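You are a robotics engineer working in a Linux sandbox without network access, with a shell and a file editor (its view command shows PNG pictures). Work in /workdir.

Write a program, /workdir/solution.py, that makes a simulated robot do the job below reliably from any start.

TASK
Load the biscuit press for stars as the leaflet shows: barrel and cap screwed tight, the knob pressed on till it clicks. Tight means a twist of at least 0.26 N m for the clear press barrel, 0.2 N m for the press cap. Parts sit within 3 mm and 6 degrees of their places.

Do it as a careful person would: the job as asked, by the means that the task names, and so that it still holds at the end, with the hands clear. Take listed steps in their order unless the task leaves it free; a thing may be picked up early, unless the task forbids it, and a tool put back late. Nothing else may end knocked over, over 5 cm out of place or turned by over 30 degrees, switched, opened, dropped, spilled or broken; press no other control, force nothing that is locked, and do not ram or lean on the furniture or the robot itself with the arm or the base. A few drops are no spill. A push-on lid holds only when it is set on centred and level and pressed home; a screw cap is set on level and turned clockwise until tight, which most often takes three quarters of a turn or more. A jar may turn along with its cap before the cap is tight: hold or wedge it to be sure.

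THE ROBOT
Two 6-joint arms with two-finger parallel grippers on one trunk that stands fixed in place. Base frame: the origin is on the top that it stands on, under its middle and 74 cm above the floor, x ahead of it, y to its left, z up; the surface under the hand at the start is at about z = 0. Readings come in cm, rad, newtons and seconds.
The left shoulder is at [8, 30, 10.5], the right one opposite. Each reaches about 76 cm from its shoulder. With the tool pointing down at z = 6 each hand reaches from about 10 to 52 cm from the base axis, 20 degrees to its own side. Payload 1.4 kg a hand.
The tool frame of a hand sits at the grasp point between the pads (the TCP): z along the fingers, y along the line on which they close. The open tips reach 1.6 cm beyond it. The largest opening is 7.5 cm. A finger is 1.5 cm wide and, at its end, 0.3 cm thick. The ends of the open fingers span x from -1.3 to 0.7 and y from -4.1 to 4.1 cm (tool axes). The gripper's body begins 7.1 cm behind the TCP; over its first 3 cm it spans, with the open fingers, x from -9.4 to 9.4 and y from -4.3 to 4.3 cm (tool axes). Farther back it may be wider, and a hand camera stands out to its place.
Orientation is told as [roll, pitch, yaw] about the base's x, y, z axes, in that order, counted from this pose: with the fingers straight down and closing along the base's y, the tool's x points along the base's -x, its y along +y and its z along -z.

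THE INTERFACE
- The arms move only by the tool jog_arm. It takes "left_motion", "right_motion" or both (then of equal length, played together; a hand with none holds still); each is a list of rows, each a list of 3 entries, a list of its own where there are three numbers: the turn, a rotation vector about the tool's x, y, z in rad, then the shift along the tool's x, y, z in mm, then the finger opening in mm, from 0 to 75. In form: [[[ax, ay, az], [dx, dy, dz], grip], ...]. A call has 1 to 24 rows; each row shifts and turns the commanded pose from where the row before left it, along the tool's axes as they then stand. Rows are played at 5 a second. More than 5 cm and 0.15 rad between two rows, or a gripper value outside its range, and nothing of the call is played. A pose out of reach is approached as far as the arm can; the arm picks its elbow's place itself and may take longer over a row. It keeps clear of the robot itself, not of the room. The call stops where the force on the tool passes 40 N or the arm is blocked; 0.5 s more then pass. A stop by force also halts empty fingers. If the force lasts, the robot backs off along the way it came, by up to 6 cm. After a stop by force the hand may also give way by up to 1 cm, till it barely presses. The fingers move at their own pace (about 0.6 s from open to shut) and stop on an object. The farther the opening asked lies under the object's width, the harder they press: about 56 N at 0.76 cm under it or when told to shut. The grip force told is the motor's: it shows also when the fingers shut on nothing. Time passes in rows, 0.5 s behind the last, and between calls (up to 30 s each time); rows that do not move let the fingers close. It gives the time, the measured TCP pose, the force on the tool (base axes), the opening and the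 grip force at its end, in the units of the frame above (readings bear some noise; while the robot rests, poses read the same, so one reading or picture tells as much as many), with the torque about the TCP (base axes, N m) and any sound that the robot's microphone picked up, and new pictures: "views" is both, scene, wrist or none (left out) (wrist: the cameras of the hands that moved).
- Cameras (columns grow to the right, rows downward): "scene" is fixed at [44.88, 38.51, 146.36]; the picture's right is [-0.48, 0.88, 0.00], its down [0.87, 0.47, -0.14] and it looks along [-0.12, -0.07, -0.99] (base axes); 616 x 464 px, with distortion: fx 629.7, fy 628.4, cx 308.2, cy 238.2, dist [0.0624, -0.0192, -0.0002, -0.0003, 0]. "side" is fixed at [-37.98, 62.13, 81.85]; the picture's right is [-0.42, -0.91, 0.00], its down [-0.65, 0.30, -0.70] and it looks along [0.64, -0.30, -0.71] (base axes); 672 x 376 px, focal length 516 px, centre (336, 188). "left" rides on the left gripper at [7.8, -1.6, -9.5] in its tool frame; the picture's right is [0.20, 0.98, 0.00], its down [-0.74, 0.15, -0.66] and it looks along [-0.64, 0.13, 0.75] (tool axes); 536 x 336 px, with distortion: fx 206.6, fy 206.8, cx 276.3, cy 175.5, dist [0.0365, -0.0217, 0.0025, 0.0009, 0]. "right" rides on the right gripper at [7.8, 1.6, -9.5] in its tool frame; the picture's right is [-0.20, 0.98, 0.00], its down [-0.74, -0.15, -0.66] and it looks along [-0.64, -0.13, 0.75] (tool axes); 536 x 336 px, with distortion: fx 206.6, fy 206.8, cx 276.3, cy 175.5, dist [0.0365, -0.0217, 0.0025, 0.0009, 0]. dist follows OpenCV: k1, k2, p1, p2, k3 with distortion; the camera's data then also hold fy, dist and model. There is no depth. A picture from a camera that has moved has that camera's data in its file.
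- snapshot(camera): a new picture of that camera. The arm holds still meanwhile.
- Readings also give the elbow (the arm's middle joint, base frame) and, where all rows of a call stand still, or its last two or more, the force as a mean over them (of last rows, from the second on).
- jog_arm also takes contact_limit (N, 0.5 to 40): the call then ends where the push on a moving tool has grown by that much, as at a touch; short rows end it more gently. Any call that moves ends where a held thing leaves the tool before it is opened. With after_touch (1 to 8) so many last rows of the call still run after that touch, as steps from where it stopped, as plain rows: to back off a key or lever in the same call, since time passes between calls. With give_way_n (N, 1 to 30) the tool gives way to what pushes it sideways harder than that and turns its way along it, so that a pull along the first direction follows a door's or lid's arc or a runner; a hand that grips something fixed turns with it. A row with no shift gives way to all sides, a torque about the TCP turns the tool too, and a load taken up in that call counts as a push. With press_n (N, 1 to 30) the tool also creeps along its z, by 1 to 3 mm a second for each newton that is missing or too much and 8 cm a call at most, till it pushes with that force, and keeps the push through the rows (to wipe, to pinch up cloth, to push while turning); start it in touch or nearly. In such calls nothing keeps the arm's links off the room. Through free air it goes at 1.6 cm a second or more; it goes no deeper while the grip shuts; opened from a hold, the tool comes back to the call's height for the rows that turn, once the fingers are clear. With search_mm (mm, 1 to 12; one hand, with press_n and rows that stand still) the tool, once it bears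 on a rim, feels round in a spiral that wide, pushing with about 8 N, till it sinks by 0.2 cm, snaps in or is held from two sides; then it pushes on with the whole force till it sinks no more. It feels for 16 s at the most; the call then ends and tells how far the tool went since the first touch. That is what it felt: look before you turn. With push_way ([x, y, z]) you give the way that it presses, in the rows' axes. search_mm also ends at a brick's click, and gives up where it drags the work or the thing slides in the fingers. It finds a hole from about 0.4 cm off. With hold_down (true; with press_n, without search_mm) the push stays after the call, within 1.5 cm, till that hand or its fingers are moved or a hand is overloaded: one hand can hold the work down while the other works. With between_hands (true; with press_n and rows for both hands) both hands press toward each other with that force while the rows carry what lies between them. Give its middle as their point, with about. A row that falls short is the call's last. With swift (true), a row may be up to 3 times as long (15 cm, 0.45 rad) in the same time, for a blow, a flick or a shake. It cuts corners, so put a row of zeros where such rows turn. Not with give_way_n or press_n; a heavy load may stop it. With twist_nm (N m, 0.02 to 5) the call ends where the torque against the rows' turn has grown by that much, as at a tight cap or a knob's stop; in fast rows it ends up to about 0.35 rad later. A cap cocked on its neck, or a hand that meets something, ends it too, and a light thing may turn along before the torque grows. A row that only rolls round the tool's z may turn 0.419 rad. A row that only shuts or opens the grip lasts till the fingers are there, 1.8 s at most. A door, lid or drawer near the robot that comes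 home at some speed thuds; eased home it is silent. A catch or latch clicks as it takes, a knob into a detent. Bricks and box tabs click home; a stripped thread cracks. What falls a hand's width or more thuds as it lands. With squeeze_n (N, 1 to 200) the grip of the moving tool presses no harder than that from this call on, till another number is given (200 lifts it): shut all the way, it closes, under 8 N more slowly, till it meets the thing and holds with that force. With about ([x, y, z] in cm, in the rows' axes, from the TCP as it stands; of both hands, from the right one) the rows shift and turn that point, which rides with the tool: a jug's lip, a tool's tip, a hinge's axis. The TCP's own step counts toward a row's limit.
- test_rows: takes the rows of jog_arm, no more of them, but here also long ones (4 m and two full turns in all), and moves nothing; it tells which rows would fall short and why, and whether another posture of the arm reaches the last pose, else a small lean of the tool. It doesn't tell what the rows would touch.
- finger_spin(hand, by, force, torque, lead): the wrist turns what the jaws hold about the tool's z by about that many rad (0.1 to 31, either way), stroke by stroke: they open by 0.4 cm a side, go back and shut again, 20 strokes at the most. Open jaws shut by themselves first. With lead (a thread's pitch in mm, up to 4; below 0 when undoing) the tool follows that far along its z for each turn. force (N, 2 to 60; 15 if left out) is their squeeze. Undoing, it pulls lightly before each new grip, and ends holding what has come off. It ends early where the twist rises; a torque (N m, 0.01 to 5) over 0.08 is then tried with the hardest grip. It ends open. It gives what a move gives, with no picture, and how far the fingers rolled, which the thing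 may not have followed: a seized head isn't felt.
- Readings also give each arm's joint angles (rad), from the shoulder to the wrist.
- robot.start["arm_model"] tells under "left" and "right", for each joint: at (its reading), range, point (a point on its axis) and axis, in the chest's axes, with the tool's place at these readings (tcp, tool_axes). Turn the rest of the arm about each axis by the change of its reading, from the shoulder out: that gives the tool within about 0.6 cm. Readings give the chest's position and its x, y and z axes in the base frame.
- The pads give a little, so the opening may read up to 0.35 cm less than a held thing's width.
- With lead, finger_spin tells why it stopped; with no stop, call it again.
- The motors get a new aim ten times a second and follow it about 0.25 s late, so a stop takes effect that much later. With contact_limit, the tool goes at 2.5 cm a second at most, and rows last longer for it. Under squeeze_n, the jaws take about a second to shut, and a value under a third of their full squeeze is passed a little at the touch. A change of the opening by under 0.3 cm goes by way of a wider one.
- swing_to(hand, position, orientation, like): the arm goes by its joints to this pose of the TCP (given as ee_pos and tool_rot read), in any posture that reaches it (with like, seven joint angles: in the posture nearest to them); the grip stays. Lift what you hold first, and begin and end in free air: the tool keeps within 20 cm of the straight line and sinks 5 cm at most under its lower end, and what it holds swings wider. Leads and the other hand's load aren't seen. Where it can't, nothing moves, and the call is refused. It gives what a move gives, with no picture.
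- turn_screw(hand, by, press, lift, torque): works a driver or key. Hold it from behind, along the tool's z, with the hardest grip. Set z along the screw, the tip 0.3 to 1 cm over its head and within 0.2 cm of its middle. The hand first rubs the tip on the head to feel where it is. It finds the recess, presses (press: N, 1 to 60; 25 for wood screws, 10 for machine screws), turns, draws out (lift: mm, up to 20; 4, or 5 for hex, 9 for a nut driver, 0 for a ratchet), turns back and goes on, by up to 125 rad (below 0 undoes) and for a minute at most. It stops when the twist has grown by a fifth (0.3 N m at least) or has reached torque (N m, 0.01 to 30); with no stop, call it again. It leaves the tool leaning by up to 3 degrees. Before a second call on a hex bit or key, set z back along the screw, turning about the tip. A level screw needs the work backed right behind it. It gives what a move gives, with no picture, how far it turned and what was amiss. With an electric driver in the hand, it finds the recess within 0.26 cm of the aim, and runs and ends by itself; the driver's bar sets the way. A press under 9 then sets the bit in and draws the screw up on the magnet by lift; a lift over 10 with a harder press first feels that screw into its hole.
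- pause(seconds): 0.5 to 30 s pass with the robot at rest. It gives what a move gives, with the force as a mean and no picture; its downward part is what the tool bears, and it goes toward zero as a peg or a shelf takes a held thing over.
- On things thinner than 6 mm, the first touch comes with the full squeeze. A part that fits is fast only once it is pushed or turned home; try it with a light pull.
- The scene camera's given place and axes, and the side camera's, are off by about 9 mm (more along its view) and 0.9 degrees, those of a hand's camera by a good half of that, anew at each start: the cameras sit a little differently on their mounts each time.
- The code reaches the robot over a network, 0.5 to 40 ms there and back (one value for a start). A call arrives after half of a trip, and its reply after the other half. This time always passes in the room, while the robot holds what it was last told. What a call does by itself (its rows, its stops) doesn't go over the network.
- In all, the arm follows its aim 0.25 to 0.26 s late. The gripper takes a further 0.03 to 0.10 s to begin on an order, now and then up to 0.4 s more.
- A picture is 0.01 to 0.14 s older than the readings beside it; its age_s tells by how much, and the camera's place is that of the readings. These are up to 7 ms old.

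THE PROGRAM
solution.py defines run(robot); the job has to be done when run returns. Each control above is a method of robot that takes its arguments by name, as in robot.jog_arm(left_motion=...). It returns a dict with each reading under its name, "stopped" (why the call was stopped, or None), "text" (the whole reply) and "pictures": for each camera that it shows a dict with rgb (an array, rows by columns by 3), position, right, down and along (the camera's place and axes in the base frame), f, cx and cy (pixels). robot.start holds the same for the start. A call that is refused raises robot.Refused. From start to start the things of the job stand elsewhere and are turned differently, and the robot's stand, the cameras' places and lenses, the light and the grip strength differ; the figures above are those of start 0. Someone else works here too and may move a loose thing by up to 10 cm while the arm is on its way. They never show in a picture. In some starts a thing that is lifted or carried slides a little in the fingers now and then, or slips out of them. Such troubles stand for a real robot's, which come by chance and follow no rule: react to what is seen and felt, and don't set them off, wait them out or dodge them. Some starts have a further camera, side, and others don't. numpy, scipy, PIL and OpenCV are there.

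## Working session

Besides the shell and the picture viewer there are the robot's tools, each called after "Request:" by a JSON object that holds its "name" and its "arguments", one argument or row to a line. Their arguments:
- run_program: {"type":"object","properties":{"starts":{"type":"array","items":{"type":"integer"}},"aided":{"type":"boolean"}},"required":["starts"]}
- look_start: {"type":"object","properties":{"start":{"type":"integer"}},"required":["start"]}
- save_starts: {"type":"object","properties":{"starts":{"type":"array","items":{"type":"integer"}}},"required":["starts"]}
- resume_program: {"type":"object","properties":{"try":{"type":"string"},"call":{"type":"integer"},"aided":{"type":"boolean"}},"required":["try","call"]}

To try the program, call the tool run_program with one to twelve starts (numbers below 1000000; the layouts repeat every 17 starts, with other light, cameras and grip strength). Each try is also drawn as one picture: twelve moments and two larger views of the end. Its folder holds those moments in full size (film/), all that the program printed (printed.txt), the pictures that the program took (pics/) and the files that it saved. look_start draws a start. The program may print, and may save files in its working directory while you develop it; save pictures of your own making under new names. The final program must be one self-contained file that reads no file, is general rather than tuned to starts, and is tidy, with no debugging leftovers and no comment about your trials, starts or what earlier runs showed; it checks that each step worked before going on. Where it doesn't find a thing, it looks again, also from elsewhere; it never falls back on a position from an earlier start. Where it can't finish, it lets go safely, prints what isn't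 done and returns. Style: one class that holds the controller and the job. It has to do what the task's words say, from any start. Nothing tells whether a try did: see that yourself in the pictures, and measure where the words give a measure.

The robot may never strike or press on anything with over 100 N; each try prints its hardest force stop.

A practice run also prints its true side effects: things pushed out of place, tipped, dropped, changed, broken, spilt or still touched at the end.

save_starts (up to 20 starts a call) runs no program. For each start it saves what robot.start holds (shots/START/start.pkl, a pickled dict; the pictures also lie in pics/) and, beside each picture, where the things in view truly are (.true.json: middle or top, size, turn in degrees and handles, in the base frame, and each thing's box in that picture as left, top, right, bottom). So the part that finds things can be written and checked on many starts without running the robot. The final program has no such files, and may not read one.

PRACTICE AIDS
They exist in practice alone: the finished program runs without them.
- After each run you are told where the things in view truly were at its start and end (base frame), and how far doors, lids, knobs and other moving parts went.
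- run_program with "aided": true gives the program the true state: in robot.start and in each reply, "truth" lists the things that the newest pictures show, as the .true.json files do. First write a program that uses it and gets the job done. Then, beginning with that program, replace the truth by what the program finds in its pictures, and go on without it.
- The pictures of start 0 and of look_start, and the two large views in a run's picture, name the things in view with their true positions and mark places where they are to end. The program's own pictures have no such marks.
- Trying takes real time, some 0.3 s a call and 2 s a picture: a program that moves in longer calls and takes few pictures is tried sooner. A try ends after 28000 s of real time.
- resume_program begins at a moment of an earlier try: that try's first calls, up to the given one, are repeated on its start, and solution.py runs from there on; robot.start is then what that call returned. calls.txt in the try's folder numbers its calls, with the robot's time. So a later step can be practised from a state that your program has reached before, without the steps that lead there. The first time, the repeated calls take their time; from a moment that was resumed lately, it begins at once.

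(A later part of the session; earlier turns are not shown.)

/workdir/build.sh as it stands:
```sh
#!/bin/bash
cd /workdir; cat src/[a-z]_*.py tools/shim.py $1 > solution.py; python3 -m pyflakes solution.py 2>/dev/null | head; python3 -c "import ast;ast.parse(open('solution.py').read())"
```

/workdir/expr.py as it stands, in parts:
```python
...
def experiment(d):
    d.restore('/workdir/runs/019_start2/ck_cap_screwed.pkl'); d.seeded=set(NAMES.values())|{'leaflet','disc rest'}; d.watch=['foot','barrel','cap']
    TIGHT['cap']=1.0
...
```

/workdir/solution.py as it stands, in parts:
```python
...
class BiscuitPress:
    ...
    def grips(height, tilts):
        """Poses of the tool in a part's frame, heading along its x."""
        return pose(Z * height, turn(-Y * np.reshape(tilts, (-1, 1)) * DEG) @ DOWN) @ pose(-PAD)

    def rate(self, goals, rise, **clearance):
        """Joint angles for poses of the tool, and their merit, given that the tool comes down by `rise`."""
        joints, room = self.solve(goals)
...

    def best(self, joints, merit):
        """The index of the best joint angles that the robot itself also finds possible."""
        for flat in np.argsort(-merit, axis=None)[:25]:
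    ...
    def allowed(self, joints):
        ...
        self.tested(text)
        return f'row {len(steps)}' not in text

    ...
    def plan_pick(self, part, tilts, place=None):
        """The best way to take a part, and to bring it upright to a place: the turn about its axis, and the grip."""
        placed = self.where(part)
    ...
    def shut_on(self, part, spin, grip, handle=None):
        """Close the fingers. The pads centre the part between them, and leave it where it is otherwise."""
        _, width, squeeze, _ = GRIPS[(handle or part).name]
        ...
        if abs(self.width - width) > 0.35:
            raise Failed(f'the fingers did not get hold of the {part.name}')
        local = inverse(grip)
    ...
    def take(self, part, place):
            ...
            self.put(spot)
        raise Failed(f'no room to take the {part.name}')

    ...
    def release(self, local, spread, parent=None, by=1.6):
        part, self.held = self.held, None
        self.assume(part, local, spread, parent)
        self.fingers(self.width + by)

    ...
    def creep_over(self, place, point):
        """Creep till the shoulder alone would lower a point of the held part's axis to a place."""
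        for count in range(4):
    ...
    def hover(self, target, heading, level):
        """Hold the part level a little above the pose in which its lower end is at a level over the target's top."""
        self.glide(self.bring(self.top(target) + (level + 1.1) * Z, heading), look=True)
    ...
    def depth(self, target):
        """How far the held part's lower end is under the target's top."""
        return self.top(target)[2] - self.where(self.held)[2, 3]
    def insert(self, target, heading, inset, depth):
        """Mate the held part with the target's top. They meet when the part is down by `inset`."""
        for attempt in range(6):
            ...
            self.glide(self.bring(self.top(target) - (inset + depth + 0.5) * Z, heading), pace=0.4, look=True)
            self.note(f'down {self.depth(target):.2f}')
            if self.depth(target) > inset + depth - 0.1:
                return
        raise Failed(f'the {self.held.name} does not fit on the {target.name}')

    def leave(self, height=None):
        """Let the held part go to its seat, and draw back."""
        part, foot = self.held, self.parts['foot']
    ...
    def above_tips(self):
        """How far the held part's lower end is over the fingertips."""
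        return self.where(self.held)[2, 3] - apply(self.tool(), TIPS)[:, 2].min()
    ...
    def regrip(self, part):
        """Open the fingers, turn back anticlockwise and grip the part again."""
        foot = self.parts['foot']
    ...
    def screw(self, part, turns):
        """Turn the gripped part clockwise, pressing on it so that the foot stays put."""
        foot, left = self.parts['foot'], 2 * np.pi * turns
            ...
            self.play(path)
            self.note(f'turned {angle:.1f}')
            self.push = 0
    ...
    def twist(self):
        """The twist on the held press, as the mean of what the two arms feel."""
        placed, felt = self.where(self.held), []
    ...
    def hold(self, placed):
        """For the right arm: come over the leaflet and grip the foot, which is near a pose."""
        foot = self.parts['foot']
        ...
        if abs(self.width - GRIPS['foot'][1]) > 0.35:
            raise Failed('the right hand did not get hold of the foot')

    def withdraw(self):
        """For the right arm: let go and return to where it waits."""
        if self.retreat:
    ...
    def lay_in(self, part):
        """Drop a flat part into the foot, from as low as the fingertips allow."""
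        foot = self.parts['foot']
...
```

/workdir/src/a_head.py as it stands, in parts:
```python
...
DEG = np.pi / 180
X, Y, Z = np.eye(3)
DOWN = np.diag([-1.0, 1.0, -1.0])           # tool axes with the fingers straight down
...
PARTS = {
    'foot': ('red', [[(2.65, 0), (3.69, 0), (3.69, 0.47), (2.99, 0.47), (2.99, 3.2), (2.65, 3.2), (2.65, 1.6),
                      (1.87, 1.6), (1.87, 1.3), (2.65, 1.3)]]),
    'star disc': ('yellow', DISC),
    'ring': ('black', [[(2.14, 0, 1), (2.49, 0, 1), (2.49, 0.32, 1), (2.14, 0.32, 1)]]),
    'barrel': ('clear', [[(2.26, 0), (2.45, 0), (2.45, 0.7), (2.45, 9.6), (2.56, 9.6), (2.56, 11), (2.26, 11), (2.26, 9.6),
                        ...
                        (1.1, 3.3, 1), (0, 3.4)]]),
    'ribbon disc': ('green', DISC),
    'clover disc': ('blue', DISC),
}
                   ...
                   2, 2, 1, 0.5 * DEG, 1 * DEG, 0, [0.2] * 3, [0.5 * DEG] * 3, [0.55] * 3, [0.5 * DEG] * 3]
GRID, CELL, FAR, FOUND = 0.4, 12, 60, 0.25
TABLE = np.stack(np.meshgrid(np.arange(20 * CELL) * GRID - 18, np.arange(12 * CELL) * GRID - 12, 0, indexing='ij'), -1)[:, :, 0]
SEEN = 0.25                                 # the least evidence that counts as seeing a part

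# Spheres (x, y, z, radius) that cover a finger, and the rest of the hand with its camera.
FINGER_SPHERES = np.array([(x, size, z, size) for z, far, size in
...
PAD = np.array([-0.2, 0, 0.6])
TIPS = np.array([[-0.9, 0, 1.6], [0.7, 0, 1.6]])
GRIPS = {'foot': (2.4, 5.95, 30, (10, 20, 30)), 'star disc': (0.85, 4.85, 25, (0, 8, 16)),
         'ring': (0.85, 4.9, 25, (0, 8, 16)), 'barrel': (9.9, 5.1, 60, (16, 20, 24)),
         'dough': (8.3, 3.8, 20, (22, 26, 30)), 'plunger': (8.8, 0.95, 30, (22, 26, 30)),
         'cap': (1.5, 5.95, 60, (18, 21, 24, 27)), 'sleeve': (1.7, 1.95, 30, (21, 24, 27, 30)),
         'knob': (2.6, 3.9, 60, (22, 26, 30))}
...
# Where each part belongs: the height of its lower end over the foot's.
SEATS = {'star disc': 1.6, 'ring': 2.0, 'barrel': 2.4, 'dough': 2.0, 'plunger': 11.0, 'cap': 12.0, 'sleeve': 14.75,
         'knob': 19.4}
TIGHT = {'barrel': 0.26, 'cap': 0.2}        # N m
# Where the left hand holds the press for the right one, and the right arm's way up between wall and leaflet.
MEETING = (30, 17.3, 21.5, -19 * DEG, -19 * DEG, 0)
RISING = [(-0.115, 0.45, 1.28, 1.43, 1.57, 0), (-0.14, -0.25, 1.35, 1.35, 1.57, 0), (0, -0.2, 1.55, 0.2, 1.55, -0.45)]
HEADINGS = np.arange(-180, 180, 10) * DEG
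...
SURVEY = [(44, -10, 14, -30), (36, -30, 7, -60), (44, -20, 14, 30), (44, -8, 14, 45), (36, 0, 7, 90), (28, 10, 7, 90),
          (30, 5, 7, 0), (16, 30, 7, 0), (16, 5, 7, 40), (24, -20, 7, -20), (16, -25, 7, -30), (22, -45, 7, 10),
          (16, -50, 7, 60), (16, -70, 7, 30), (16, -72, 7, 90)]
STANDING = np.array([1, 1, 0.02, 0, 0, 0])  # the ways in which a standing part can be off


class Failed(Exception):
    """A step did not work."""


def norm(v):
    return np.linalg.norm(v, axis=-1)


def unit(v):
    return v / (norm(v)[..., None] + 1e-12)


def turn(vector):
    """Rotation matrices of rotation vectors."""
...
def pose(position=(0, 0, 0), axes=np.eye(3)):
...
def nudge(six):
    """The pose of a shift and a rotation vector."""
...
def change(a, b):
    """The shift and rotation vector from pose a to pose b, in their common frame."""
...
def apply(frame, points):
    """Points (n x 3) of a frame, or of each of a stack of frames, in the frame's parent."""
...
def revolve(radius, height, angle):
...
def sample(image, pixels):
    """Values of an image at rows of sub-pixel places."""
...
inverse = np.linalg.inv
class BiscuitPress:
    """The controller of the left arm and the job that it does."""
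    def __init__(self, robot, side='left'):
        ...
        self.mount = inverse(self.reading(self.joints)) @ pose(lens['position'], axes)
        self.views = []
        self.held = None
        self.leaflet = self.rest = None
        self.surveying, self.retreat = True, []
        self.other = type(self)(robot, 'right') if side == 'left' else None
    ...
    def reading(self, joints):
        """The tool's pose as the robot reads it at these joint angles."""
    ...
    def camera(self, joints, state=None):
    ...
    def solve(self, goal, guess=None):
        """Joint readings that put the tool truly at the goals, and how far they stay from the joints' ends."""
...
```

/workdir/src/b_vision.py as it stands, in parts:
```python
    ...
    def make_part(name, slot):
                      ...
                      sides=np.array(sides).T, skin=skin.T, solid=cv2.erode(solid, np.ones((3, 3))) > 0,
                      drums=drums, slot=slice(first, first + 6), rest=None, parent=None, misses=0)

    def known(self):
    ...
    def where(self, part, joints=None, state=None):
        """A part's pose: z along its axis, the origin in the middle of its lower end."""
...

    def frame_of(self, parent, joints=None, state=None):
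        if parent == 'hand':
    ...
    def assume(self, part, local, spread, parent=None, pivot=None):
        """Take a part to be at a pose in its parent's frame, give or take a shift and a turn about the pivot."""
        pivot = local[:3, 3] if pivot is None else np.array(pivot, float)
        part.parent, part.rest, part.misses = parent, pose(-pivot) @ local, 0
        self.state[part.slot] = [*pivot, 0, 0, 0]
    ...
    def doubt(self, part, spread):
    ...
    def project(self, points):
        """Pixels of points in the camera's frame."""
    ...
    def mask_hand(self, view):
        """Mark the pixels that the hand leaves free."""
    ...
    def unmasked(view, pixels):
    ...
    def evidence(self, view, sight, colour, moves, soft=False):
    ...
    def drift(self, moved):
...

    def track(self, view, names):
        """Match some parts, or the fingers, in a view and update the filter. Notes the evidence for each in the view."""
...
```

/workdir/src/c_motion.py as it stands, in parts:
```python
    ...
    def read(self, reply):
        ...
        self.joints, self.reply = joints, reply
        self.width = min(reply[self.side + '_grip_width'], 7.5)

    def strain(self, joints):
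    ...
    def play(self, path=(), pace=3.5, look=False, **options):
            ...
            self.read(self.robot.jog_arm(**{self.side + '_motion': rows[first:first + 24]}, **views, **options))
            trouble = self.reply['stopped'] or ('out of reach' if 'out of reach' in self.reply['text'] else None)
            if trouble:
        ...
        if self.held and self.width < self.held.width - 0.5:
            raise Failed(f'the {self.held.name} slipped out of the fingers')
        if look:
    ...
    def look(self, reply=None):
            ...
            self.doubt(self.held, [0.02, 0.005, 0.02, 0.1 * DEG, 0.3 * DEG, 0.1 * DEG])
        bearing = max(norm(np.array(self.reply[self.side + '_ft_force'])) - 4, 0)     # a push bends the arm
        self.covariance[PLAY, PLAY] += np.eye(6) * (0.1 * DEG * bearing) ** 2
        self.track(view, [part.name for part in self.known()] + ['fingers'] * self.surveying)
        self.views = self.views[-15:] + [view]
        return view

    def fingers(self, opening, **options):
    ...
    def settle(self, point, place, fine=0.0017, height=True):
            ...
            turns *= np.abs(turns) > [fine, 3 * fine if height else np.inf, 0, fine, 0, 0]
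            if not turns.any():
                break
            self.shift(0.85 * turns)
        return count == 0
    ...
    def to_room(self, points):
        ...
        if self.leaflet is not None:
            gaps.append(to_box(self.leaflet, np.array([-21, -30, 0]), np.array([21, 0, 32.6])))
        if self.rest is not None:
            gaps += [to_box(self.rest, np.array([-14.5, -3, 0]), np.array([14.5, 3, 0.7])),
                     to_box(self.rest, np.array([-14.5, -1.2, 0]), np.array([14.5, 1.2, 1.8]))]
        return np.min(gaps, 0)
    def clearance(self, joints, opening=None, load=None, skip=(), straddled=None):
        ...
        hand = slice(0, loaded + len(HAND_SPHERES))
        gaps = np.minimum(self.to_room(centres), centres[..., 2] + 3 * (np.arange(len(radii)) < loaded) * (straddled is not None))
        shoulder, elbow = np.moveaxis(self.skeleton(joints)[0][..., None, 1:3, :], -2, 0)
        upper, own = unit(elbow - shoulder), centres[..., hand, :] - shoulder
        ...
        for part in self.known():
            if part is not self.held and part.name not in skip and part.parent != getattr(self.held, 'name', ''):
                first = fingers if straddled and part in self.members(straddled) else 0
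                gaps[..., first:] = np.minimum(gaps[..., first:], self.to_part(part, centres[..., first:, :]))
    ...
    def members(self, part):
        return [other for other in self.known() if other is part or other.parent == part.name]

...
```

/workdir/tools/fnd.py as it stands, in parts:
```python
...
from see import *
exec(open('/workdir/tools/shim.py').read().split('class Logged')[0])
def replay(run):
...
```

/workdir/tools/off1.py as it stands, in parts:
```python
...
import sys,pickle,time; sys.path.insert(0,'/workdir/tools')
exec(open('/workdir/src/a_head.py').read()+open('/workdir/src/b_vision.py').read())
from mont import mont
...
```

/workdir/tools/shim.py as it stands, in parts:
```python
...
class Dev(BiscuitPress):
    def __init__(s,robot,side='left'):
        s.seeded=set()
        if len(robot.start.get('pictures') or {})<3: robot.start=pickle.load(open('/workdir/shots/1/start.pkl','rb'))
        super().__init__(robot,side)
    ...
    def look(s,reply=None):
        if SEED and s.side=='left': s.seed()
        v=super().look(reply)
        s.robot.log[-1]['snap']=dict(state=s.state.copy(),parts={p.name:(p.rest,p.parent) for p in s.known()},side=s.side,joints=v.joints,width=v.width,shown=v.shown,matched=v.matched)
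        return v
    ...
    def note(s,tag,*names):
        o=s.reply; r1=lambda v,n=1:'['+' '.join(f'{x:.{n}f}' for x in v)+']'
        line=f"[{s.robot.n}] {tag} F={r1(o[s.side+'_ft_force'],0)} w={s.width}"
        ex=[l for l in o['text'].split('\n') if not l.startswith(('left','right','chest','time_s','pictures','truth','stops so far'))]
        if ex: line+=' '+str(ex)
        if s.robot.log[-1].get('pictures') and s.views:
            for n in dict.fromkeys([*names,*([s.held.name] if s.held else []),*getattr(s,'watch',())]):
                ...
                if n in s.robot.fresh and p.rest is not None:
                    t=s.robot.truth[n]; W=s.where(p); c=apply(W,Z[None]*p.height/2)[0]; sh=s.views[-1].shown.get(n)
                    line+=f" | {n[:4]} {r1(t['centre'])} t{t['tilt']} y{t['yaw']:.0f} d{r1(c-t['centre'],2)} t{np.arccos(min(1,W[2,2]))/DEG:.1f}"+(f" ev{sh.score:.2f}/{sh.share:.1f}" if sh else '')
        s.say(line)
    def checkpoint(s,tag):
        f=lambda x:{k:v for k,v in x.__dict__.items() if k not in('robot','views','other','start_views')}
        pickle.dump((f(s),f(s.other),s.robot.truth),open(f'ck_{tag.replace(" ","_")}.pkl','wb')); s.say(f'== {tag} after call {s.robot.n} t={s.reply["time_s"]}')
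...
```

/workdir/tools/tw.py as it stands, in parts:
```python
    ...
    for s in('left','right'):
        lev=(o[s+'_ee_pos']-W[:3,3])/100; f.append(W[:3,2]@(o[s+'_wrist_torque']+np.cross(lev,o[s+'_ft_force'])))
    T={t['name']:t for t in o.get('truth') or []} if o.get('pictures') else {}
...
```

```bash
cd /workdir; python3 - <<'EOF'
p='src/b_vision.py'; s=open(p).read()
a=s.index("    def track(")
s=s[:a]+'''    def root(self, part):
        """The part that a part moves with."""
        return self.parts.get(part.parent, part)

    def jump(self, part):
        """How far a part may slide in the fingers, or be pushed on the table, between two pictures."""
        return SLIDING if part.parent == 'hand' else 0.5 * STANDING + [0, 0, 0, 0, 0, 0.1 * (part.rest[2, 2] < 0.9)]

    def notice(self, view, sights):
        """Doubt the place of any near part that fits the view much better a little way off."""
        for name, sight in sights.items():
            if name in PARTS and sight.share > 0.3 and norm(sight.middle) < 24 and name not in ('ring', 'star disc') * (
                    self.parts[name].parent == 'foot'):
                part = self.root(self.parts[name])
                usual, rates = sight.rates @ self.covariance @ sight.rates.T, sight.rates[:, part.slot] * self.jump(part)
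                here, there = (self.lock_on(view, sight, PARTS[name][0], spread)[1] for spread in (usual, usual + rates @ rates.T))
                if there > max(SURE, here + 0.2):
                    self.doubt(part, self.jump(part))
                    self.note(f'JUMP {name} {here:.2f} {there:.2f}')

    def track(self, view, names):
        """Match some parts, or the fingers, in a view and update the filter. Notes the evidence for each in the view."""
        sights, moves = self.predict(view, self.state, names), {}
        if len(names) > 1:
            self.notice(view, sights)
        for name, sight in sights.items():
            colour = PARTS[name][0] if name in PARTS else None
            move, score = self.lock_on(view, sight, colour, sight.rates @ self.covariance @ sight.rates.T)
            if sight.share > 0.2:
                view.shown[name] = score
                if score > SEEN:
                    moves[name] = move
        view.matched = list(moves)
        state, sights = self.state, {name: sights[name] for name in moves}
        for reach in (2.5, 2, 1.5):
            state, covariance = self.fuse(*self.measure(view, sights, reach, moves), state)
            sights, moves = self.predict(view, state, view.matched) if reach > 1.5 else None, None
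        self.state, self.covariance = state, covariance
        self.mask_hand(view)

    # ------------------------------------------------------------------ searching the pictures

    def lying(self, part):
        """A part's pose on its side, with all that is mounted on it: its top towards x, its middle over the origin."""
        rims = [part.rims[:2]] + [other.rims[:2] + [[0], [SEATS[other.name]]] for other in self.known()
                                  if other.parent == part.name]
        tilts, (r, z) = np.arange(55, 125, 0.25) * DEG, np.hstack(rims)[..., None]
        lowest = r * np.sin(tilts) - (z - part.height / 2) * np.cos(tilts)
        stable = (lowest.max(0) + (z.max() - part.height) / 2 * np.cos(tilts)).argmin()
        return pose(Z * lowest[:, stable].max(), turn(Y * tilts[stable])) @ pose(-Z * part.height / 2)

    @staticmethod
    def worth(sight):
        """How much a sight counts: less where it is far off or partly hidden."""
        return min(1, sight.share + 0.2) * min(1, (30 / norm(sight.middle)) ** 0.5)

    def scan(self, part, attitude, views, area):
        """For each place of the table's grid: how much the views suggest that the part is there in an attitude."""
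        offsets = (TABLE[:CELL, :CELL] - TABLE[:CELL, :CELL].mean((0, 1))).reshape(-1, 3)
        cells = np.argwhere(area.reshape(len(area) // CELL, CELL, -1, CELL).any((1, 3))) * CELL
        placed = pose(TABLE[cells[:, 0], cells[:, 1]] - offsets[0]) @ attitude
        total = np.zeros(area.shape)
        for view in views:
            back = inverse(self.camera(view.joints))
            moves = np.c_[offsets @ back[:3, :3].T, 0 * offsets]
            middles = apply(back @ placed, Z[None] * part.height / 2) + moves[:, :3]
            shown = self.unmasked(view, self.project(middles)) & (middles[..., 2] > 4) & (norm(middles) < FAR)
            scores, worths = np.zeros((2, *area.shape), np.float32)
            for k in np.flatnonzero(shown.any(1)):
                sight, (i, j) = self.sight(part, back @ placed[k], view), cells[k]
                if sight.share > 0.3 and len(sight.points) >= 8:
                    scores[i:i + CELL, j:j + CELL].flat = self.evidence(view, sight, part.colour, moves, soft=True)
                    worths[i:i + CELL, j:j + CELL].flat = self.worth(sight) * shown[k]
            total += worths * (0.7 * cv2.dilate(scores, np.ones((3, 3))) + 0.3 * scores - 0.22)
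        return total * area

    def suppose(self, part, local, spread, views, parent=None):
        """How well the views bear out that a part is near a pose, and what would follow from it."""
        before = self.state, self.covariance, part.rest, part.parent
        self.state, self.covariance = self.state.copy(), self.covariance.copy()
        self.assume(part, local, spread, parent, apply(local, Z[None] * part.height / 2)[0])
        sights = [(self.predict(view, self.state, [part.name]).get(part.name), view) for view in views]
        sights = [(self.worth(sight) ** 3, view) for sight, view in sights
                  if sight and sight.share > 0.3 and norm(sight.middle) < FAR]
        total = np.array([0, 0.1])
        for worth, view in sorted(sights, key=lambda pair: -pair[0])[:5]:
            self.drift(np.full(6, 0.5))
            self.track(view, [part.name])
            total += worth * np.array([view.shown.get(part.name, 0), 1])
        self.drift(np.full(6, 0.5))
        find = Record(score=total[0] / total[1], place=self.middle(part), belief=(self.state, self.covariance, part.rest, parent))
        self.state, self.covariance, part.rest, part.parent = before
        return find

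    def candidates(self, part, attitudes, views, area):
        """The likeliest finds of a part in some attitudes. What lies on its side is tried both ways round."""
        maps, finds = np.array([self.scan(part, attitude, views, area) for attitude in attitudes]), []
        least = 0.02
        for _ in range(6):
            if maps.max() > least:
                k, i, j = np.unravel_index(maps.argmax(), maps.shape)
                for attitude in attitudes[k % 12::12]:
                    spread = [0.8, 0.8, 0.02, 0, 0, 0.12 * (attitude[2, 2] < 0.9)]
                    finds.append(self.suppose(part, pose(TABLE[i, j]) @ attitude, spread, views))
                least = max(least, 0.4 * maps.max() * (finds[-1].score > SEEN))
                maps[:, norm(TABLE - TABLE[i, j]) < 2] = 0
        return finds

    def search(self, part, views, around=(0, 0, 0), within=99):
        """The best find of a part in the views: upright, in its seat or else lying."""
        near = (np.abs(norm(TABLE - self.base) - 39) < 31) & (norm(TABLE - np.multiply(around, [1, 1, 0])) < within)
        for other in self.known():
            if other is not part and other.parent is None:
                near &= self.to_part(other, TABLE + 0.2 * Z + self.where(other)[2, 3] * Z) > 0.7 * part.radius
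        table = near & (self.to_room(TABLE + 0.5 * Z) > 0)
        finds = [Record(score=0)]
        if part.height < 1:
            finds += self.candidates(part, [pose(Z * REST)], views, table if self.rest is None else near & ~table)
        if part.height > 1 or self.rest is not None:
            finds += self.candidates(part, [pose()], views, table)
        if part.name in SEATS and part is self.busy:
            spread = [0.15, 0.15, 0.4, 0.2, 0.2, 0] if part.height < 1 else [0.1, 0.1, 0.4, 0.02, 0.02, 0]
            finds.append(self.suppose(part, pose(Z * (SEATS[part.name] + 0.3)), spread, views, 'foot'))
        if part.height > 1 and max(find.score for find in finds) < SURE:
            finds += self.candidates(part, pose(axes=turn(np.arange(0, 360, 15)[:, None] * DEG * Z)) @ self.lying(part), views, table)
        return max(finds, key=lambda find: find.score)

    def find_leaflet(self, views):
        """Fit the leaflet's lower edge and sides. It leans back on the right of the parts, facing them."""
        edges = np.linspace([(-21, 0, 0), (-21, 0, 0), (21, 0, 0)], [(21, 0, 0), (-21, 0, 24), (21, 0, 24)], 14, axis=1)
        random, spread = np.random.default_rng(0), np.array([20, 10, 20 * DEG])
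        tries = [38, -2, 0] + random.uniform(-1, 1, (12000, 3)) * spread
        for size in (0.06, 0.04, 0.02, 0.01, 0.005):
            frames = pose(tries * [1, 1, 0], turn(tries[:, 2:] * Z) @ turn(X * 35.5 * DEG))
            scores = np.zeros(len(tries))
            for view in views:
                points = apply(inverse(self.camera(view.joints)) @ frames, edges.reshape(-1, 3)).reshape(-1, *edges.shape)
                pixels = self.project(points)
                dx, dy = np.moveaxis(unit(np.gradient(pixels, axis=2)), -1, 0)
                grain = sample(view.soft, pixels)
                shown = self.unmasked(view, pixels) & (points[..., 2] > 5)
                scores += (shown * (grain[..., 0] * (dy * dy - dx * dx) - grain[..., 1] * 2 * dx * dy)).sum((1, 2))
            best = tries[np.argsort(-scores)[:int(800 * size)]]
            tries = np.vstack([best, best[np.arange(1000) % len(best)] + random.normal(size=(1000, 3)) * size * spread])
        self.leaflet = frames[scores.argmax()]

    def find_rest(self):
        """The rest lies under the row of discs."""
        row = np.array([self.middle(part) * [1, 1, 0] for part in self.known() if part.height < 1])
        along = np.linalg.svd(row - row.mean(0))[2][0]
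        self.rest = pose(row.mean(0), turn(Z * np.arctan2(along[1], along[0])))
'''
s=s.replace('''    def frame_of(self, parent''','''    def middle(self, part):
        return apply(self.where(part), Z[None] * part.height / 2)[0]

    def top(self, part):
        return apply(self.where(part), Z[None] * part.height)[0]

    def frame_of(self, parent''')
s=s.replace("part.parent, part.rest, part.misses = parent, pose(-pivot) @ local, 0","part.parent, part.rest = parent, pose(-pivot) @ local")
s=s.replace("rest=None, parent=None, misses=0)","rest=None, parent=None, turns=0)")
open(p,'w').write(s)

p='src/a_head.py'; s=open(p).read()
a=s.index("GRID, CELL, FAR"); b=s.index("# Spheres (x, y")
s=s[:a]+'''SEEN, SURE = 0.25, 0.42                     # the evidence that bears out an expected part, and a new find
FAR = 60                                    # the farthest that a part is looked for from
CELL = 12                                   # places of the table's grid, each way, that share one outline
TABLE = np.stack(np.meshgrid(np.arange(20 * CELL) * 0.4 - 18, np.arange(12 * CELL) * 0.4 - 12, 0, indexing='ij'), -1)[:, :, 0]
REST = 1.8                                  # the height of the rest that the discs lie on

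'''+s[b:]
s=s.replace("STANDING = np.array([1, 1, 0.02, 0, 0, 0])  # the ways in which a standing part can be off","STANDING = np.array([1, 1, 0.02, 0, 0, 0])  # the ways in which a standing part can be off\nSLIDING = np.array([0.35, 0.02, 0.35, DEG, 7 * DEG, DEG])       # and one that slides between the pads")
s=s.replace("'cap': 12.0, 'sleeve': 14.75,\n         'knob': 19.4}","'cap': 12.2, 'sleeve': 15.0,\n         'knob': 19.3}")
s=s.replace("TIGHT = {'barrel': 0.26, 'cap': 0.2}        # N m","TURNS, PITCH = 3, 0.2                       # of both threads\nTIGHT = 0.55                                # N m: what either thread needs, and as much again for friction")
s=s.replace("'dough': (8.3, 3.8, 20, (22, 26, 30))","'dough': (8.3, 3.7, 20, (22, 26, 30, 34, 38))")
s=s.replace("        self.views = []\n        self.held = None\n","        self.view = self.held = self.busy = None\n")
open(p,'w').write(s)

p='src/c_motion.py'; s=open(p).read()
s=s.replace("        self.views = self.views[-15:] + [view]\n        return view\n","        self.view = view\n")
s=s.replace('''            raise Failed(f'the {self.held.name} slipped out of the fingers')''','''            part, self.held = self.held, None
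            self.assume(part, pose(self.middle(part) * [1, 1, 0]), 0.1 * STANDING)
            raise Failed(f'the {part.name} slipped out of the fingers')''')
s=s.replace('''            if not turns.any():
                break
            self.shift(0.85 * turns)''','''            if not turns.any() or norm(apply(self.tool(), point[None])[0] - place) < 45 * fine:
                break
            self.shift(0.85 * turns)''')
s=s.replace("np.array([-21, -30, 0]), np.array([21, 0, 32.6])","np.array([-22, -30, -1]), np.array([22, 0.6, 33])")
s=s.replace("np.array([14.5, 1.2, 1.8])","np.array([14.5, 1.2, REST])")
s=s.replace('''        gaps = np.minimum(self.to_room(centres), centres[..., 2] + 3 * (np.arange(len(radii)) < loaded) * (straddled is not None))
''','''        floor = np.where(np.arange(len(radii)) < loaded, -3 if straddled else 0, 0.8)
        gaps = np.minimum(self.to_room(centres), centres[..., 2] - floor)
''')
s=s.replace("first = fingers if straddled and part in self.members(straddled) else 0","first = fingers if straddled and self.root(part) is self.root(straddled) else 0")
s=s.replace("if part is not self.held and part.name not in skip and part.parent != getattr(self.held, 'name', ''):","if self.root(part) is not self.held and part.name not in skip:")
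s=s.replace("return [other for other in self.known() if other is part or other.parent == part.name]","return [other for other in self.known() if self.root(other) is part or other is part]")
open(p,'w').write(s)
EOF
cat > src/d_skills.py <<'EOF'

    # ------------------------------------------------------------------ looking for things

    def survey(self):
        """Look at the whole table from above everything on it, and find the parts, the leaflet and the rest."""
        self.look(self.robot.start)
        views = [self.view]
        self.glide(pose(Z * 3.5) @ self.tool(), pace=2)
        for radius, bearing, tilt, roll in SURVEY:
            goal = pose(self.base + revolve(radius, 16.3, bearing * DEG),
                        turn(Z * bearing * DEG) @ turn(-Y * tilt * DEG) @ DOWN @ turn(Z * roll * DEG))
            self.play(np.linspace(self.joints, self.reach(goal)[0], 3)[1:], 4.5, look=True)
            views.append(self.view)
        self.surveying = False
        # The plainest parts come first, as each find makes the arm's pose surer for the next.
        for name in ('clover disc', 'ribbon disc', 'ring', 'star disc', 'foot', 'cap', 'dough', 'knob', 'barrel',
                     'sleeve', 'plunger'):
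            self.believe(self.parts[name], self.search(self.parts[name], views), SURE)
            if name == 'foot':
                self.find_leaflet(views)
        for name in GRIPS:
            if self.parts[name].rest is None:
                self.locate(self.parts[name], views)
        self.find_rest()

    def believe(self, part, find, least):
        self.note(f'find {part.name} {find.score:.2f} {getattr(find, "place", "")}')
        if find.score > least:
            self.state, self.covariance, part.rest, part.parent = find.belief
        return find.score > least

    def inspect(self, spot, floor):
        """Two views of a spot from different sides, with the hand and its load above a height."""
        tilts, load = np.arange(7, 40, 8)[:, None] * DEG, self.load()
        axes = pose(axes=turn(HEADINGS[:, None, None] * Z) @ turn(-Y * tilts) @ DOWN)
        heights = floor - apply(axes, TIPS if load is None else np.vstack([TIPS, load]))[..., 2].min(-1)
        eye, ray = (axes @ self.mount)[..., :3, 3], (axes @ self.mount)[..., :3, :3] @ [0, -0.35, 1]
        ways = ray * ((heights + eye[..., 2] - 2) / -ray[..., 2])[..., None]
        joints, merit = self.rate(pose(spot * [1, 1, 0] + 2 * Z - ways - eye) @ axes, 0.5, load=load)
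        merit, views = merit - 0.15 * norm(ways), []
        for _ in range(2):
            index = self.best(joints, merit)
            if index:
                self.travel(joints[index])
                views.append(self.view)
                merit = merit - 3 * np.exp(-(norm(unit(ways) - unit(ways[index])) / 0.4) ** 2)
        return views

    def locate(self, part, views=()):
        """Find a part in some views, or else in new ones from place after place, near its last one first."""
        last = self.base + 30 * X if part.rest is None else self.middle(part)
        floor = 2 + max([12] + [SEATS.get(member.name, 0) + member.height for member in self.members(part) if member is not part])
        spots = self.base + revolve(np.array([[20], [36], [54]]), 0, np.arange(-130, 30, 30) * DEG).reshape(-1, 3)
        spots = [spot for spot in spots[np.argsort(norm(spots - last))] if spot[1] > -2]
        for spot in [None] * bool(views) + [last] + spots:
            views = views if spot is None else self.inspect(spot, floor)
            find = self.search(part, views, *(() if spot is None else (spot, 25)))
            if self.believe(part, find, SURE):
                return views
            if find.score > SEEN:
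                views = self.inspect(find.place, floor)
                if self.believe(part, self.search(part, views, find.place, 5), (SEEN + SURE) / 2):
                    return views
        raise Missing(f'the {part.name} is nowhere to be seen')

    def expect(self, part, in_view=False):
        """Make sure that the last picture shows a part, or one that it moves with, where it is thought to be."""
        part = self.root(part)
        for second in (False, True):
            scores = [self.view.shown[member.name] for member in self.members(part) if member.name in self.view.shown]
            if max(scores, default=0 if in_view else 1) > SEEN:
                return
            self.note(f'NOT SEEN {part.name} {self.view.shown}')
            if not second:
                self.doubt(part, 2 * self.jump(part))
                self.look()
        raise Failed(f'the {part.name} is not where it was')

    # ------------------------------------------------------------------ picking and putting down

    def handle(self, part):
        """Height, width, squeeze and tilts for gripping a part. The press is gripped by what is screwed on last."""
        for other in self.members(part)[::-1]:
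            if other is not part and other.turns > 1:
                height, width, squeeze, tilts = GRIPS[other.name]
                return SEATS[other.name] + height, width, squeeze, tilts + (30, 36)
        return GRIPS[part.name]

    def mounted(self):
        return [part.name for part in self.members(self.parts['foot'])]

    @staticmethod
    def grips(height, tilts):
        """Poses of the tool in a part's frame, heading along its x."""
        return pose(Z * height, turn(-Y * np.reshape(tilts, (-1, 1)) * DEG) @ DOWN) @ pose(-PAD)

    def rate(self, goals, rise, **clearance):
        """Joint angles for poses of the tool, and their merit, given that the tool comes down by `rise`."""
        joints, room = self.solve(goals)
        merit, usable = np.full(room.shape, -np.inf), room > 0.03
        if usable.any():
            low = joints[usable]
            high, high_room = self.solve(pose(Z * rise) @ goals[usable], low)
            gap = self.clearance(np.stack([low, (low + high) / 2, high]), **clearance).min(0)
            posture = 0.5 * np.abs(low[:, 5]) + 1.5 * np.abs(low[:, 4] - np.pi / 2)
            spare = np.minimum(np.minimum(room[usable], high_room), 0.1)
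            merit[usable] = np.where((gap > 0.2) & (spare > 0), 2 * np.sqrt(np.clip(gap, 0, 3)) - posture + 8 * spare, -np.inf)
        return joints, merit

    def best(self, joints, merit):
        """The index of the best joint angles that the robot itself also finds possible."""
        for flat in np.argsort(-merit, axis=None)[:25]:
            index = np.unravel_index(flat, merit.shape)
            if np.isfinite(merit[index]) and self.allowed(joints[index]):
                return index
        return None

    def allowed(self, joints):
        up, down = self.column(self.joints)[0][-1], self.column(joints)[0][-1]
        poses = self.reading(np.vstack([self.aim, np.linspace(up, down, 5), (down + joints) / 2, joints]))
        steps = change(np.eye(4), inverse(poses[:-1]) @ poses[1:])
        text = self.robot.test_rows(left_motion=[[step[3:].tolist(), (step[:3] * 10).tolist(), 10 * self.opening]
                                                 for step in steps])['text']
        self.tested(text)
        return f'row {len(steps)}' not in text

    def wide(self, part):
        return min(self.handle(part)[1] + 2.8, 7.5)

    def plan_pick(self, part, tilts, place=None):
        """The best way to take a part, and to bring it upright to a place: the turn about its axis, and the grip."""
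        placed = self.where(part)
        lean = np.arctan2(placed[2, 1], placed[2, 0])
        spins, grips = pose(axes=turn((lean + HEADINGS)[:, None] * Z)), self.grips(self.handle(part)[0], tilts)
        goals = placed @ spins[:, None] @ grips
        joints, merit = self.rate(goals, 1.5, opening=self.wide(part), straddled=part)
        merit = np.where(np.abs(goals[..., 2, 1]) < 0.1, merit - 0.03 * np.abs(np.subtract(tilts, tilts[0])), -np.inf)
        if place is not None:
            there = pose(place, turn(HEADINGS[:, None, None] * Z)) @ grips
            skip = [part.name] + self.mounted() * int(place[2] > 1 or part.name == 'foot')
            merit = merit + self.rate(there, 2.5, opening=self.wide(part), skip=skip, straddled=part)[1].max(0)
        index = self.best(joints, merit)
        return index and (spins[index[0]], grips[index[1]])

    def reach_for(self, part, spin, grip):
        """Bring the open fingers round a part, watching it on the way."""
        def goal(rise=0.0):
            tool = self.where(part) @ spin @ grip
            return pose(Z * (rise + max(0, 0.05 - apply(tool, TIPS)[:, 2].min()))) @ tool

        over, planned = self.hull(self.root(part))[:, 2].max() - apply(goal(), TIPS)[:, 2].min(), self.middle(part)
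        self.opening = self.wide(part)
        self.doubt(self.root(part), 0.6 * self.jump(self.root(part)))
        self.travel(self.reach(goal(over + 2))[0])
        self.expect(part)
        if norm(self.middle(part) - planned) > 2:
            raise Failed(f'the {part.name} has been moved')
        self.glide(goal(over + 0.4), look=True)
        self.expect(part)
        self.settle(PAD, apply(goal(over + 0.4), PAD[None])[0], fine=0.005)
        self.glide(goal(), look=True)
        self.expect(part, in_view=True)
        self.settle(PAD, apply(goal(), PAD[None])[0], fine=0.0025 if part.height > 1 else 0.0012)

    def shut(self, part):
        _, width, squeeze, _ = self.handle(part)
        self.fingers(0, squeeze_n=squeeze)
        if abs(self.width - width) > 0.35:
            raise Failed(f'the fingers did not get hold of the {part.name}')

    def shut_on(self, part, spin, grip):
        """Close the fingers. The pads centre the part between them, and leave it where it is otherwise."""
        before = inverse(self.tool()) @ self.where(part) @ spin
        self.shut(part)
        local = inverse(grip)
        shift = (apply(before, grip[None, :3, 3]) - apply(local, grip[None, :3, 3]))[0] * [1, 0, 1]
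        self.assume(part, pose(shift) @ local, [0.12, 0.04, 0.1, 1 * DEG, 3 * DEG, 0.5 * DEG], 'hand', PAD)
        self.held, part.width = part, self.width

    def rise(self, height):
        self.glide(pose(Z * height) @ self.tool(), pace=1.5, look=True)

    def pick(self, part, spin, grip):
        self.reach_for(part, spin, grip)
        self.shut_on(part, spin, grip)
        self.rise(2.5)
        self.expect(part)
        self.note('picked')

    def take(self, part, place):
        """Get hold of a part so that it can be brought upright to a place, setting it down on the way if need be."""
        if self.held and (self.held is not part or self.station(place, skip=self.mounted(), straddled=part) is None):
            self.put(self.free_place(self.held))
        for _ in range(3):
            if self.held:
                return
            spot = self.free_place(part, slack=-1)
            if plan := self.plan_pick(part, self.handle(part)[3], place):
                self.pick(part, *plan)
            elif place[2] > 1 and (plan := self.plan_pick(part, range(0, 80, 5), spot)):
                self.pick(part, *plan)
                self.put(spot)
            elif plan := self.plan_pick(part, range(0, 80, 5), place):
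                self.pick(part, *plan)
            elif plan := self.plan_pick(part, (-90, -80, -100)):
                # It lies with its top towards the arm's base: lay it across first.
                self.pick(part, *plan)
                outward = np.arctan2(spot[1] - self.base[1], spot[0] - self.base[0])
                self.put(spot, self.lying(part), outward + np.array([-90, -75, 75, 90]) * DEG)
            else:
                break
        if not self.held:
            raise Failed(f'no room to take the {part.name}')

    def bring(self, place, heading, attitude=np.eye(4)):
        """The tool's pose that sets the held part at a place, upright unless an attitude is given."""
        return pose(place, turn(np.multiply.outer(heading, Z))) @ attitude @ inverse(self.grasped())

    def station(self, place, attitude=np.eye(4), headings=HEADINGS, **clearance):
        """The best heading for setting the held part at a place."""
        goals = self.bring(place, headings, attitude)
        index = self.best(*self.rate(goals, 1.5, opening=min(self.width + 1.6, 7.5), **clearance))
        return index and headings[index[0]]

    def release(self, local, spread, parent=None):
        part, self.held = self.held, None
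        self.assume(part, local, spread, parent, apply(local, Z[None] * part.height / 2)[0])
        self.fingers(self.width + 1.6)

    def put(self, place, attitude=np.eye(4), headings=HEADINGS):
        """Set the held part on the table."""
        part, heading = self.held, self.station(place, attitude, headings, straddled=self.held)
        if heading is None:
            raise Failed(f'no room to set the {part.name} down')
        self.travel(self.reach(self.bring(place + 2 * Z, heading, attitude))[0])
        self.glide(self.bring(place + 0.6 * Z, heading, attitude), look=True)
        self.glide(self.bring(place - 0.25 * Z, heading, attitude), pace=0.4)
        self.note('put')
        self.release(pose(self.middle(part) * [1, 1, 0], turn(heading * Z)) @ attitude, 0.4 * STANDING)
        self.rise(self.hull(part)[:, 2].max() + 2 - self.tool()[2, 3])
        self.expect(part)

    def free_place(self, part, slack=0.3):
        """A place on the table within easy reach and far from everything else: the part's own if that is nearly as good."""
        places = self.base + revolve(np.arange(21, 33)[:, None], 0, np.arange(-50, 16, 2) * DEG).reshape(-1, 3)
        places = np.vstack([self.middle(part) * [1, 1, 0], places])
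        gaps = [self.to_room(places + Z * 0.5) + 1] + [self.to_part(other, places + Z * 0.5) for other in self.known()
                                                      if other.parent is None and other is not part]
        merit = (-np.exp(-(np.array(gaps) - 6) / 3).sum(0) - 0.01 * (norm(places - self.base) - 27) ** 2
                 - 0.5 * np.maximum(places[:, 1] - 32, 0))
        merit[0] += slack
        return places[merit.argmax()]

    # ------------------------------------------------------------------ fitting one part to another

    def creep_over(self, place, point):
        """Creep till the shoulder alone would lower a point of the held part's axis to a place."""
        for count in range(4):
            if self.settle(apply(self.grasped(), Z[None] * point)[0], place(), height=False) and count:
                break
            self.look()
        self.note('lined')

    def lower(self, place, point):
        turns = self.trim(apply(self.grasped(), Z[None] * point)[0], place)
        self.shift(turns * [0, 1, 0, 0, 0, 0], pace=0.25)

    def hover(self, target, heading, level):
        """Hold the part level a little above the pose in which its lower end is at a level over the target's top."""
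        self.glide(self.bring(self.top(target) + (level + 1.1) * Z, heading), look=True)
        self.expect(target, in_view=True)
        self.expect(self.held, in_view=True)
        joints = self.reach(self.bring(self.top(target) + level * Z, heading))[0]
        self.shift(joints - self.joints - [0, 0.45 / (norm(self.top(target)[:2] - self.base[:2]) - 2), 0, 0, 0, 0], pace=1)

    def approach(self, part, target):
        """Fetch a part to just beyond the target's top, where the camera sees them both. Returns its heading."""
        self.take(part, self.top(target))
        heading, planned = self.station(self.top(target), skip=self.mounted()), self.top(target)
        if heading is None:
            raise Failed(f'no room to fit the {part.name}')
        self.doubt(self.parts['foot'], 0.2 * STANDING)
        self.travel(self.reach(self.bring(planned + revolve(3, 2.5, heading), heading))[0])
        self.note('aside')
        self.expect(target)
        self.expect(part)
        if norm(self.top(target) - planned) > 2:
            raise Failed('the press has been moved')
        return heading

    def depth(self, target):
        """How far the held part's lower end is under the target's top."""
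        return self.top(target)[2] - self.where(self.held)[2, 3]

    def insert(self, target, heading, inset, depth):
        """Mate the held part with the target's top. They meet when the part is down by `inset`."""
        for attempt in range(5):
            self.hover(target, heading, -inset)
            self.creep_over(lambda: self.top(target), inset)
            self.lower(self.top(target) - 0.3 * Z, inset)
            self.glide(self.bring(self.top(target) - (inset + depth + 0.5) * Z, heading), pace=0.4, look=True)
            self.note(f'down {self.depth(target):.2f}')
            if self.depth(target) > inset + depth - 0.1:
                return
        raise Failed(f'the {self.held.name} does not fit on the {target.name}')

    def leave(self):
        """Let the held part go to its seat, and draw back."""
        part, foot = self.held, self.parts['foot']
        self.release(pose(Z * SEATS[part.name]), [0.1, 0.1, 0.15, 2 * DEG, 2 * DEG, 0], 'foot')
        self.doubt(foot, 0.2 * STANDING)
        self.rise(max(self.hull(foot)[:, 2].max() + 2.5 - self.tool()[2, 3], 3))
        self.note('left', part.name)

    def seated(self, part):
        """Whether the last picture shows a part level in its seat."""
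        local = inverse(self.where(self.parts['foot'])) @ self.where(part)
        return (self.view.shown.get(part.name, 0) > SURE and local[2, 2] > np.cos(6 * DEG)
                and abs(local[2, 3] - SEATS[part.name]) < 0.3)

    def above_tips(self):
        """How far the held part's lower end is over the fingertips."""
        return self.where(self.held)[2, 3] - apply(self.tool(), TIPS)[:, 2].min()

    def grip_in_place(self, part):
        """Bring the fingers round a part that is on the press already."""
        plan = self.plan_pick(part, GRIPS[part.name][3])
        if not plan:
            raise Failed(f'no room to grip the {part.name}')
        self.reach_for(part, *plan)
        return plan

    def bear(self, push):
        """Push straight down with so many newtons."""
        self.push, self.bias = push, np.zeros(6)
        self.play([self.joints], pace=0.8)

    # ------------------------------------------------------------------ screwing

    def arc(self, centre, angle):
        """Joint angles that turn the tool about the upright through a point, as far as it can, and how far that is."""
        angles = np.linspace(0, angle, 2 + int(abs(angle) / 0.1))
        goals = pose(centre, turn(angles[:, None] * Z)) @ pose(-centre) @ self.tool()
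        path, room = self.solve(goals, self.joints)
        count = np.cumprod(((room > 0.06) & (self.clearance(path, skip=self.mounted()) > 1))[1:]).sum()
        return path[1:count + 1], abs(angles[count])

    def heading(self):
        return np.arctan2(-self.tool()[1, 0], -self.tool()[0, 0])

    def regrip(self, part):
        """Open the fingers, turn back anticlockwise and grip the part again."""
        height, _, _, tilts = GRIPS[part.name]
        self.fingers(7.5, look=True)
        self.play(self.arc(self.middle(part), 4.2)[0], look=True)
        self.expect(part)
        goal = pose(self.where(part)[:3, 3], turn(Z * self.heading())) @ self.grips(height, tilts[0])[0]
        self.glide(goal)
        self.settle(PAD, apply(goal, PAD[None])[0], fine=0.003)
        self.shut(part)

    def screw(self, part, turns):
        """Turn the gripped part clockwise, pressing on it so that the foot stays put."""
        for stroke in range(14):
            path, angle = self.arc(apply(self.tool(), PAD[None])[0], -min(2 * np.pi * turns, 4.2))
            self.bear(12)
            self.play(path)
            self.note(f'turned {angle:.1f}')
            self.bear(0)
            turns, part.turns = turns - angle / (2 * np.pi), part.turns + angle / (2 * np.pi)
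            self.doubt(self.parts['foot'], 0.4 * STANDING)
            self.assume(part, pose(Z * (SEATS[part.name] + PITCH * max(TURNS - part.turns, 0))), [0.03, 0.03, 0.1, 0, 0, 0], 'foot')
            if turns < 0.02:
                return
            self.regrip(part)
        raise Failed(f'no room to turn the {part.name}')

    def twist(self):
        """The twist on the held press, as the mean of what the two arms feel."""
        placed, felt = self.where(self.held), []
        for side in ('left', 'right'):
            lever = (self.reply[side + '_ee_pos'] - placed[:3, 3]) / 100
            felt.append(placed[:3, 2] @ (self.reply[side + '_wrist_torque'] + np.cross(lever, self.reply[side + '_ft_force'])))
        return (felt[0] - felt[1]) / 2

    def lift_press(self, part):
        """Lift the press by the gripped part, and see that the foot comes with it."""
        foot = self.parts['foot']
        self.look()
        standing, tilt = self.where(foot), np.arccos(-self.tool()[2, 2]) / DEG
        spin = pose(axes=standing[:3, :3].T @ turn(Z * self.heading()))
        self.shut_on(foot, spin, self.grips(self.handle(foot)[0], tilt)[0])
        self.rise(2.5)
        self.note('lifted', part.name)
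        if self.view.shown.get('foot', 1) < SEEN:
            self.assume(part, inverse(self.tool()) @ self.where(part), 0.3 * SLIDING, 'hand', PAD)
            self.assume(foot, standing, 0.3 * STANDING)
            self.held, part.width, part.turns = part, self.width, 0
            raise Failed(f'the thread of the {part.name} has not taken')

    def tighten(self):
        """Twist the held press while the other hand holds its foot. Returns whether it got tight."""
        foot = self.parts['foot']
        self.travel(self.reach(nudge(np.array(MEETING)) @ pose(axes=turn(-14 * DEG * Z)) @ inverse(self.grasped()))[0])
        self.note('there')
        self.expect(foot)
        self.other.hold(self.where(foot))
        self.play()
        placed, start, zero, twists = self.where(foot), self.tool(), self.twist(), [0, 0]
        for angle in np.arange(0.04, 1.3, 0.04):
            joints, room = self.solve(pose(placed[:3, 3], turn(-angle * placed[:3, 2])) @ pose(-placed[:3, 3]) @ start, self.joints)
            if room < 0.02 or self.play([joints]):
                break
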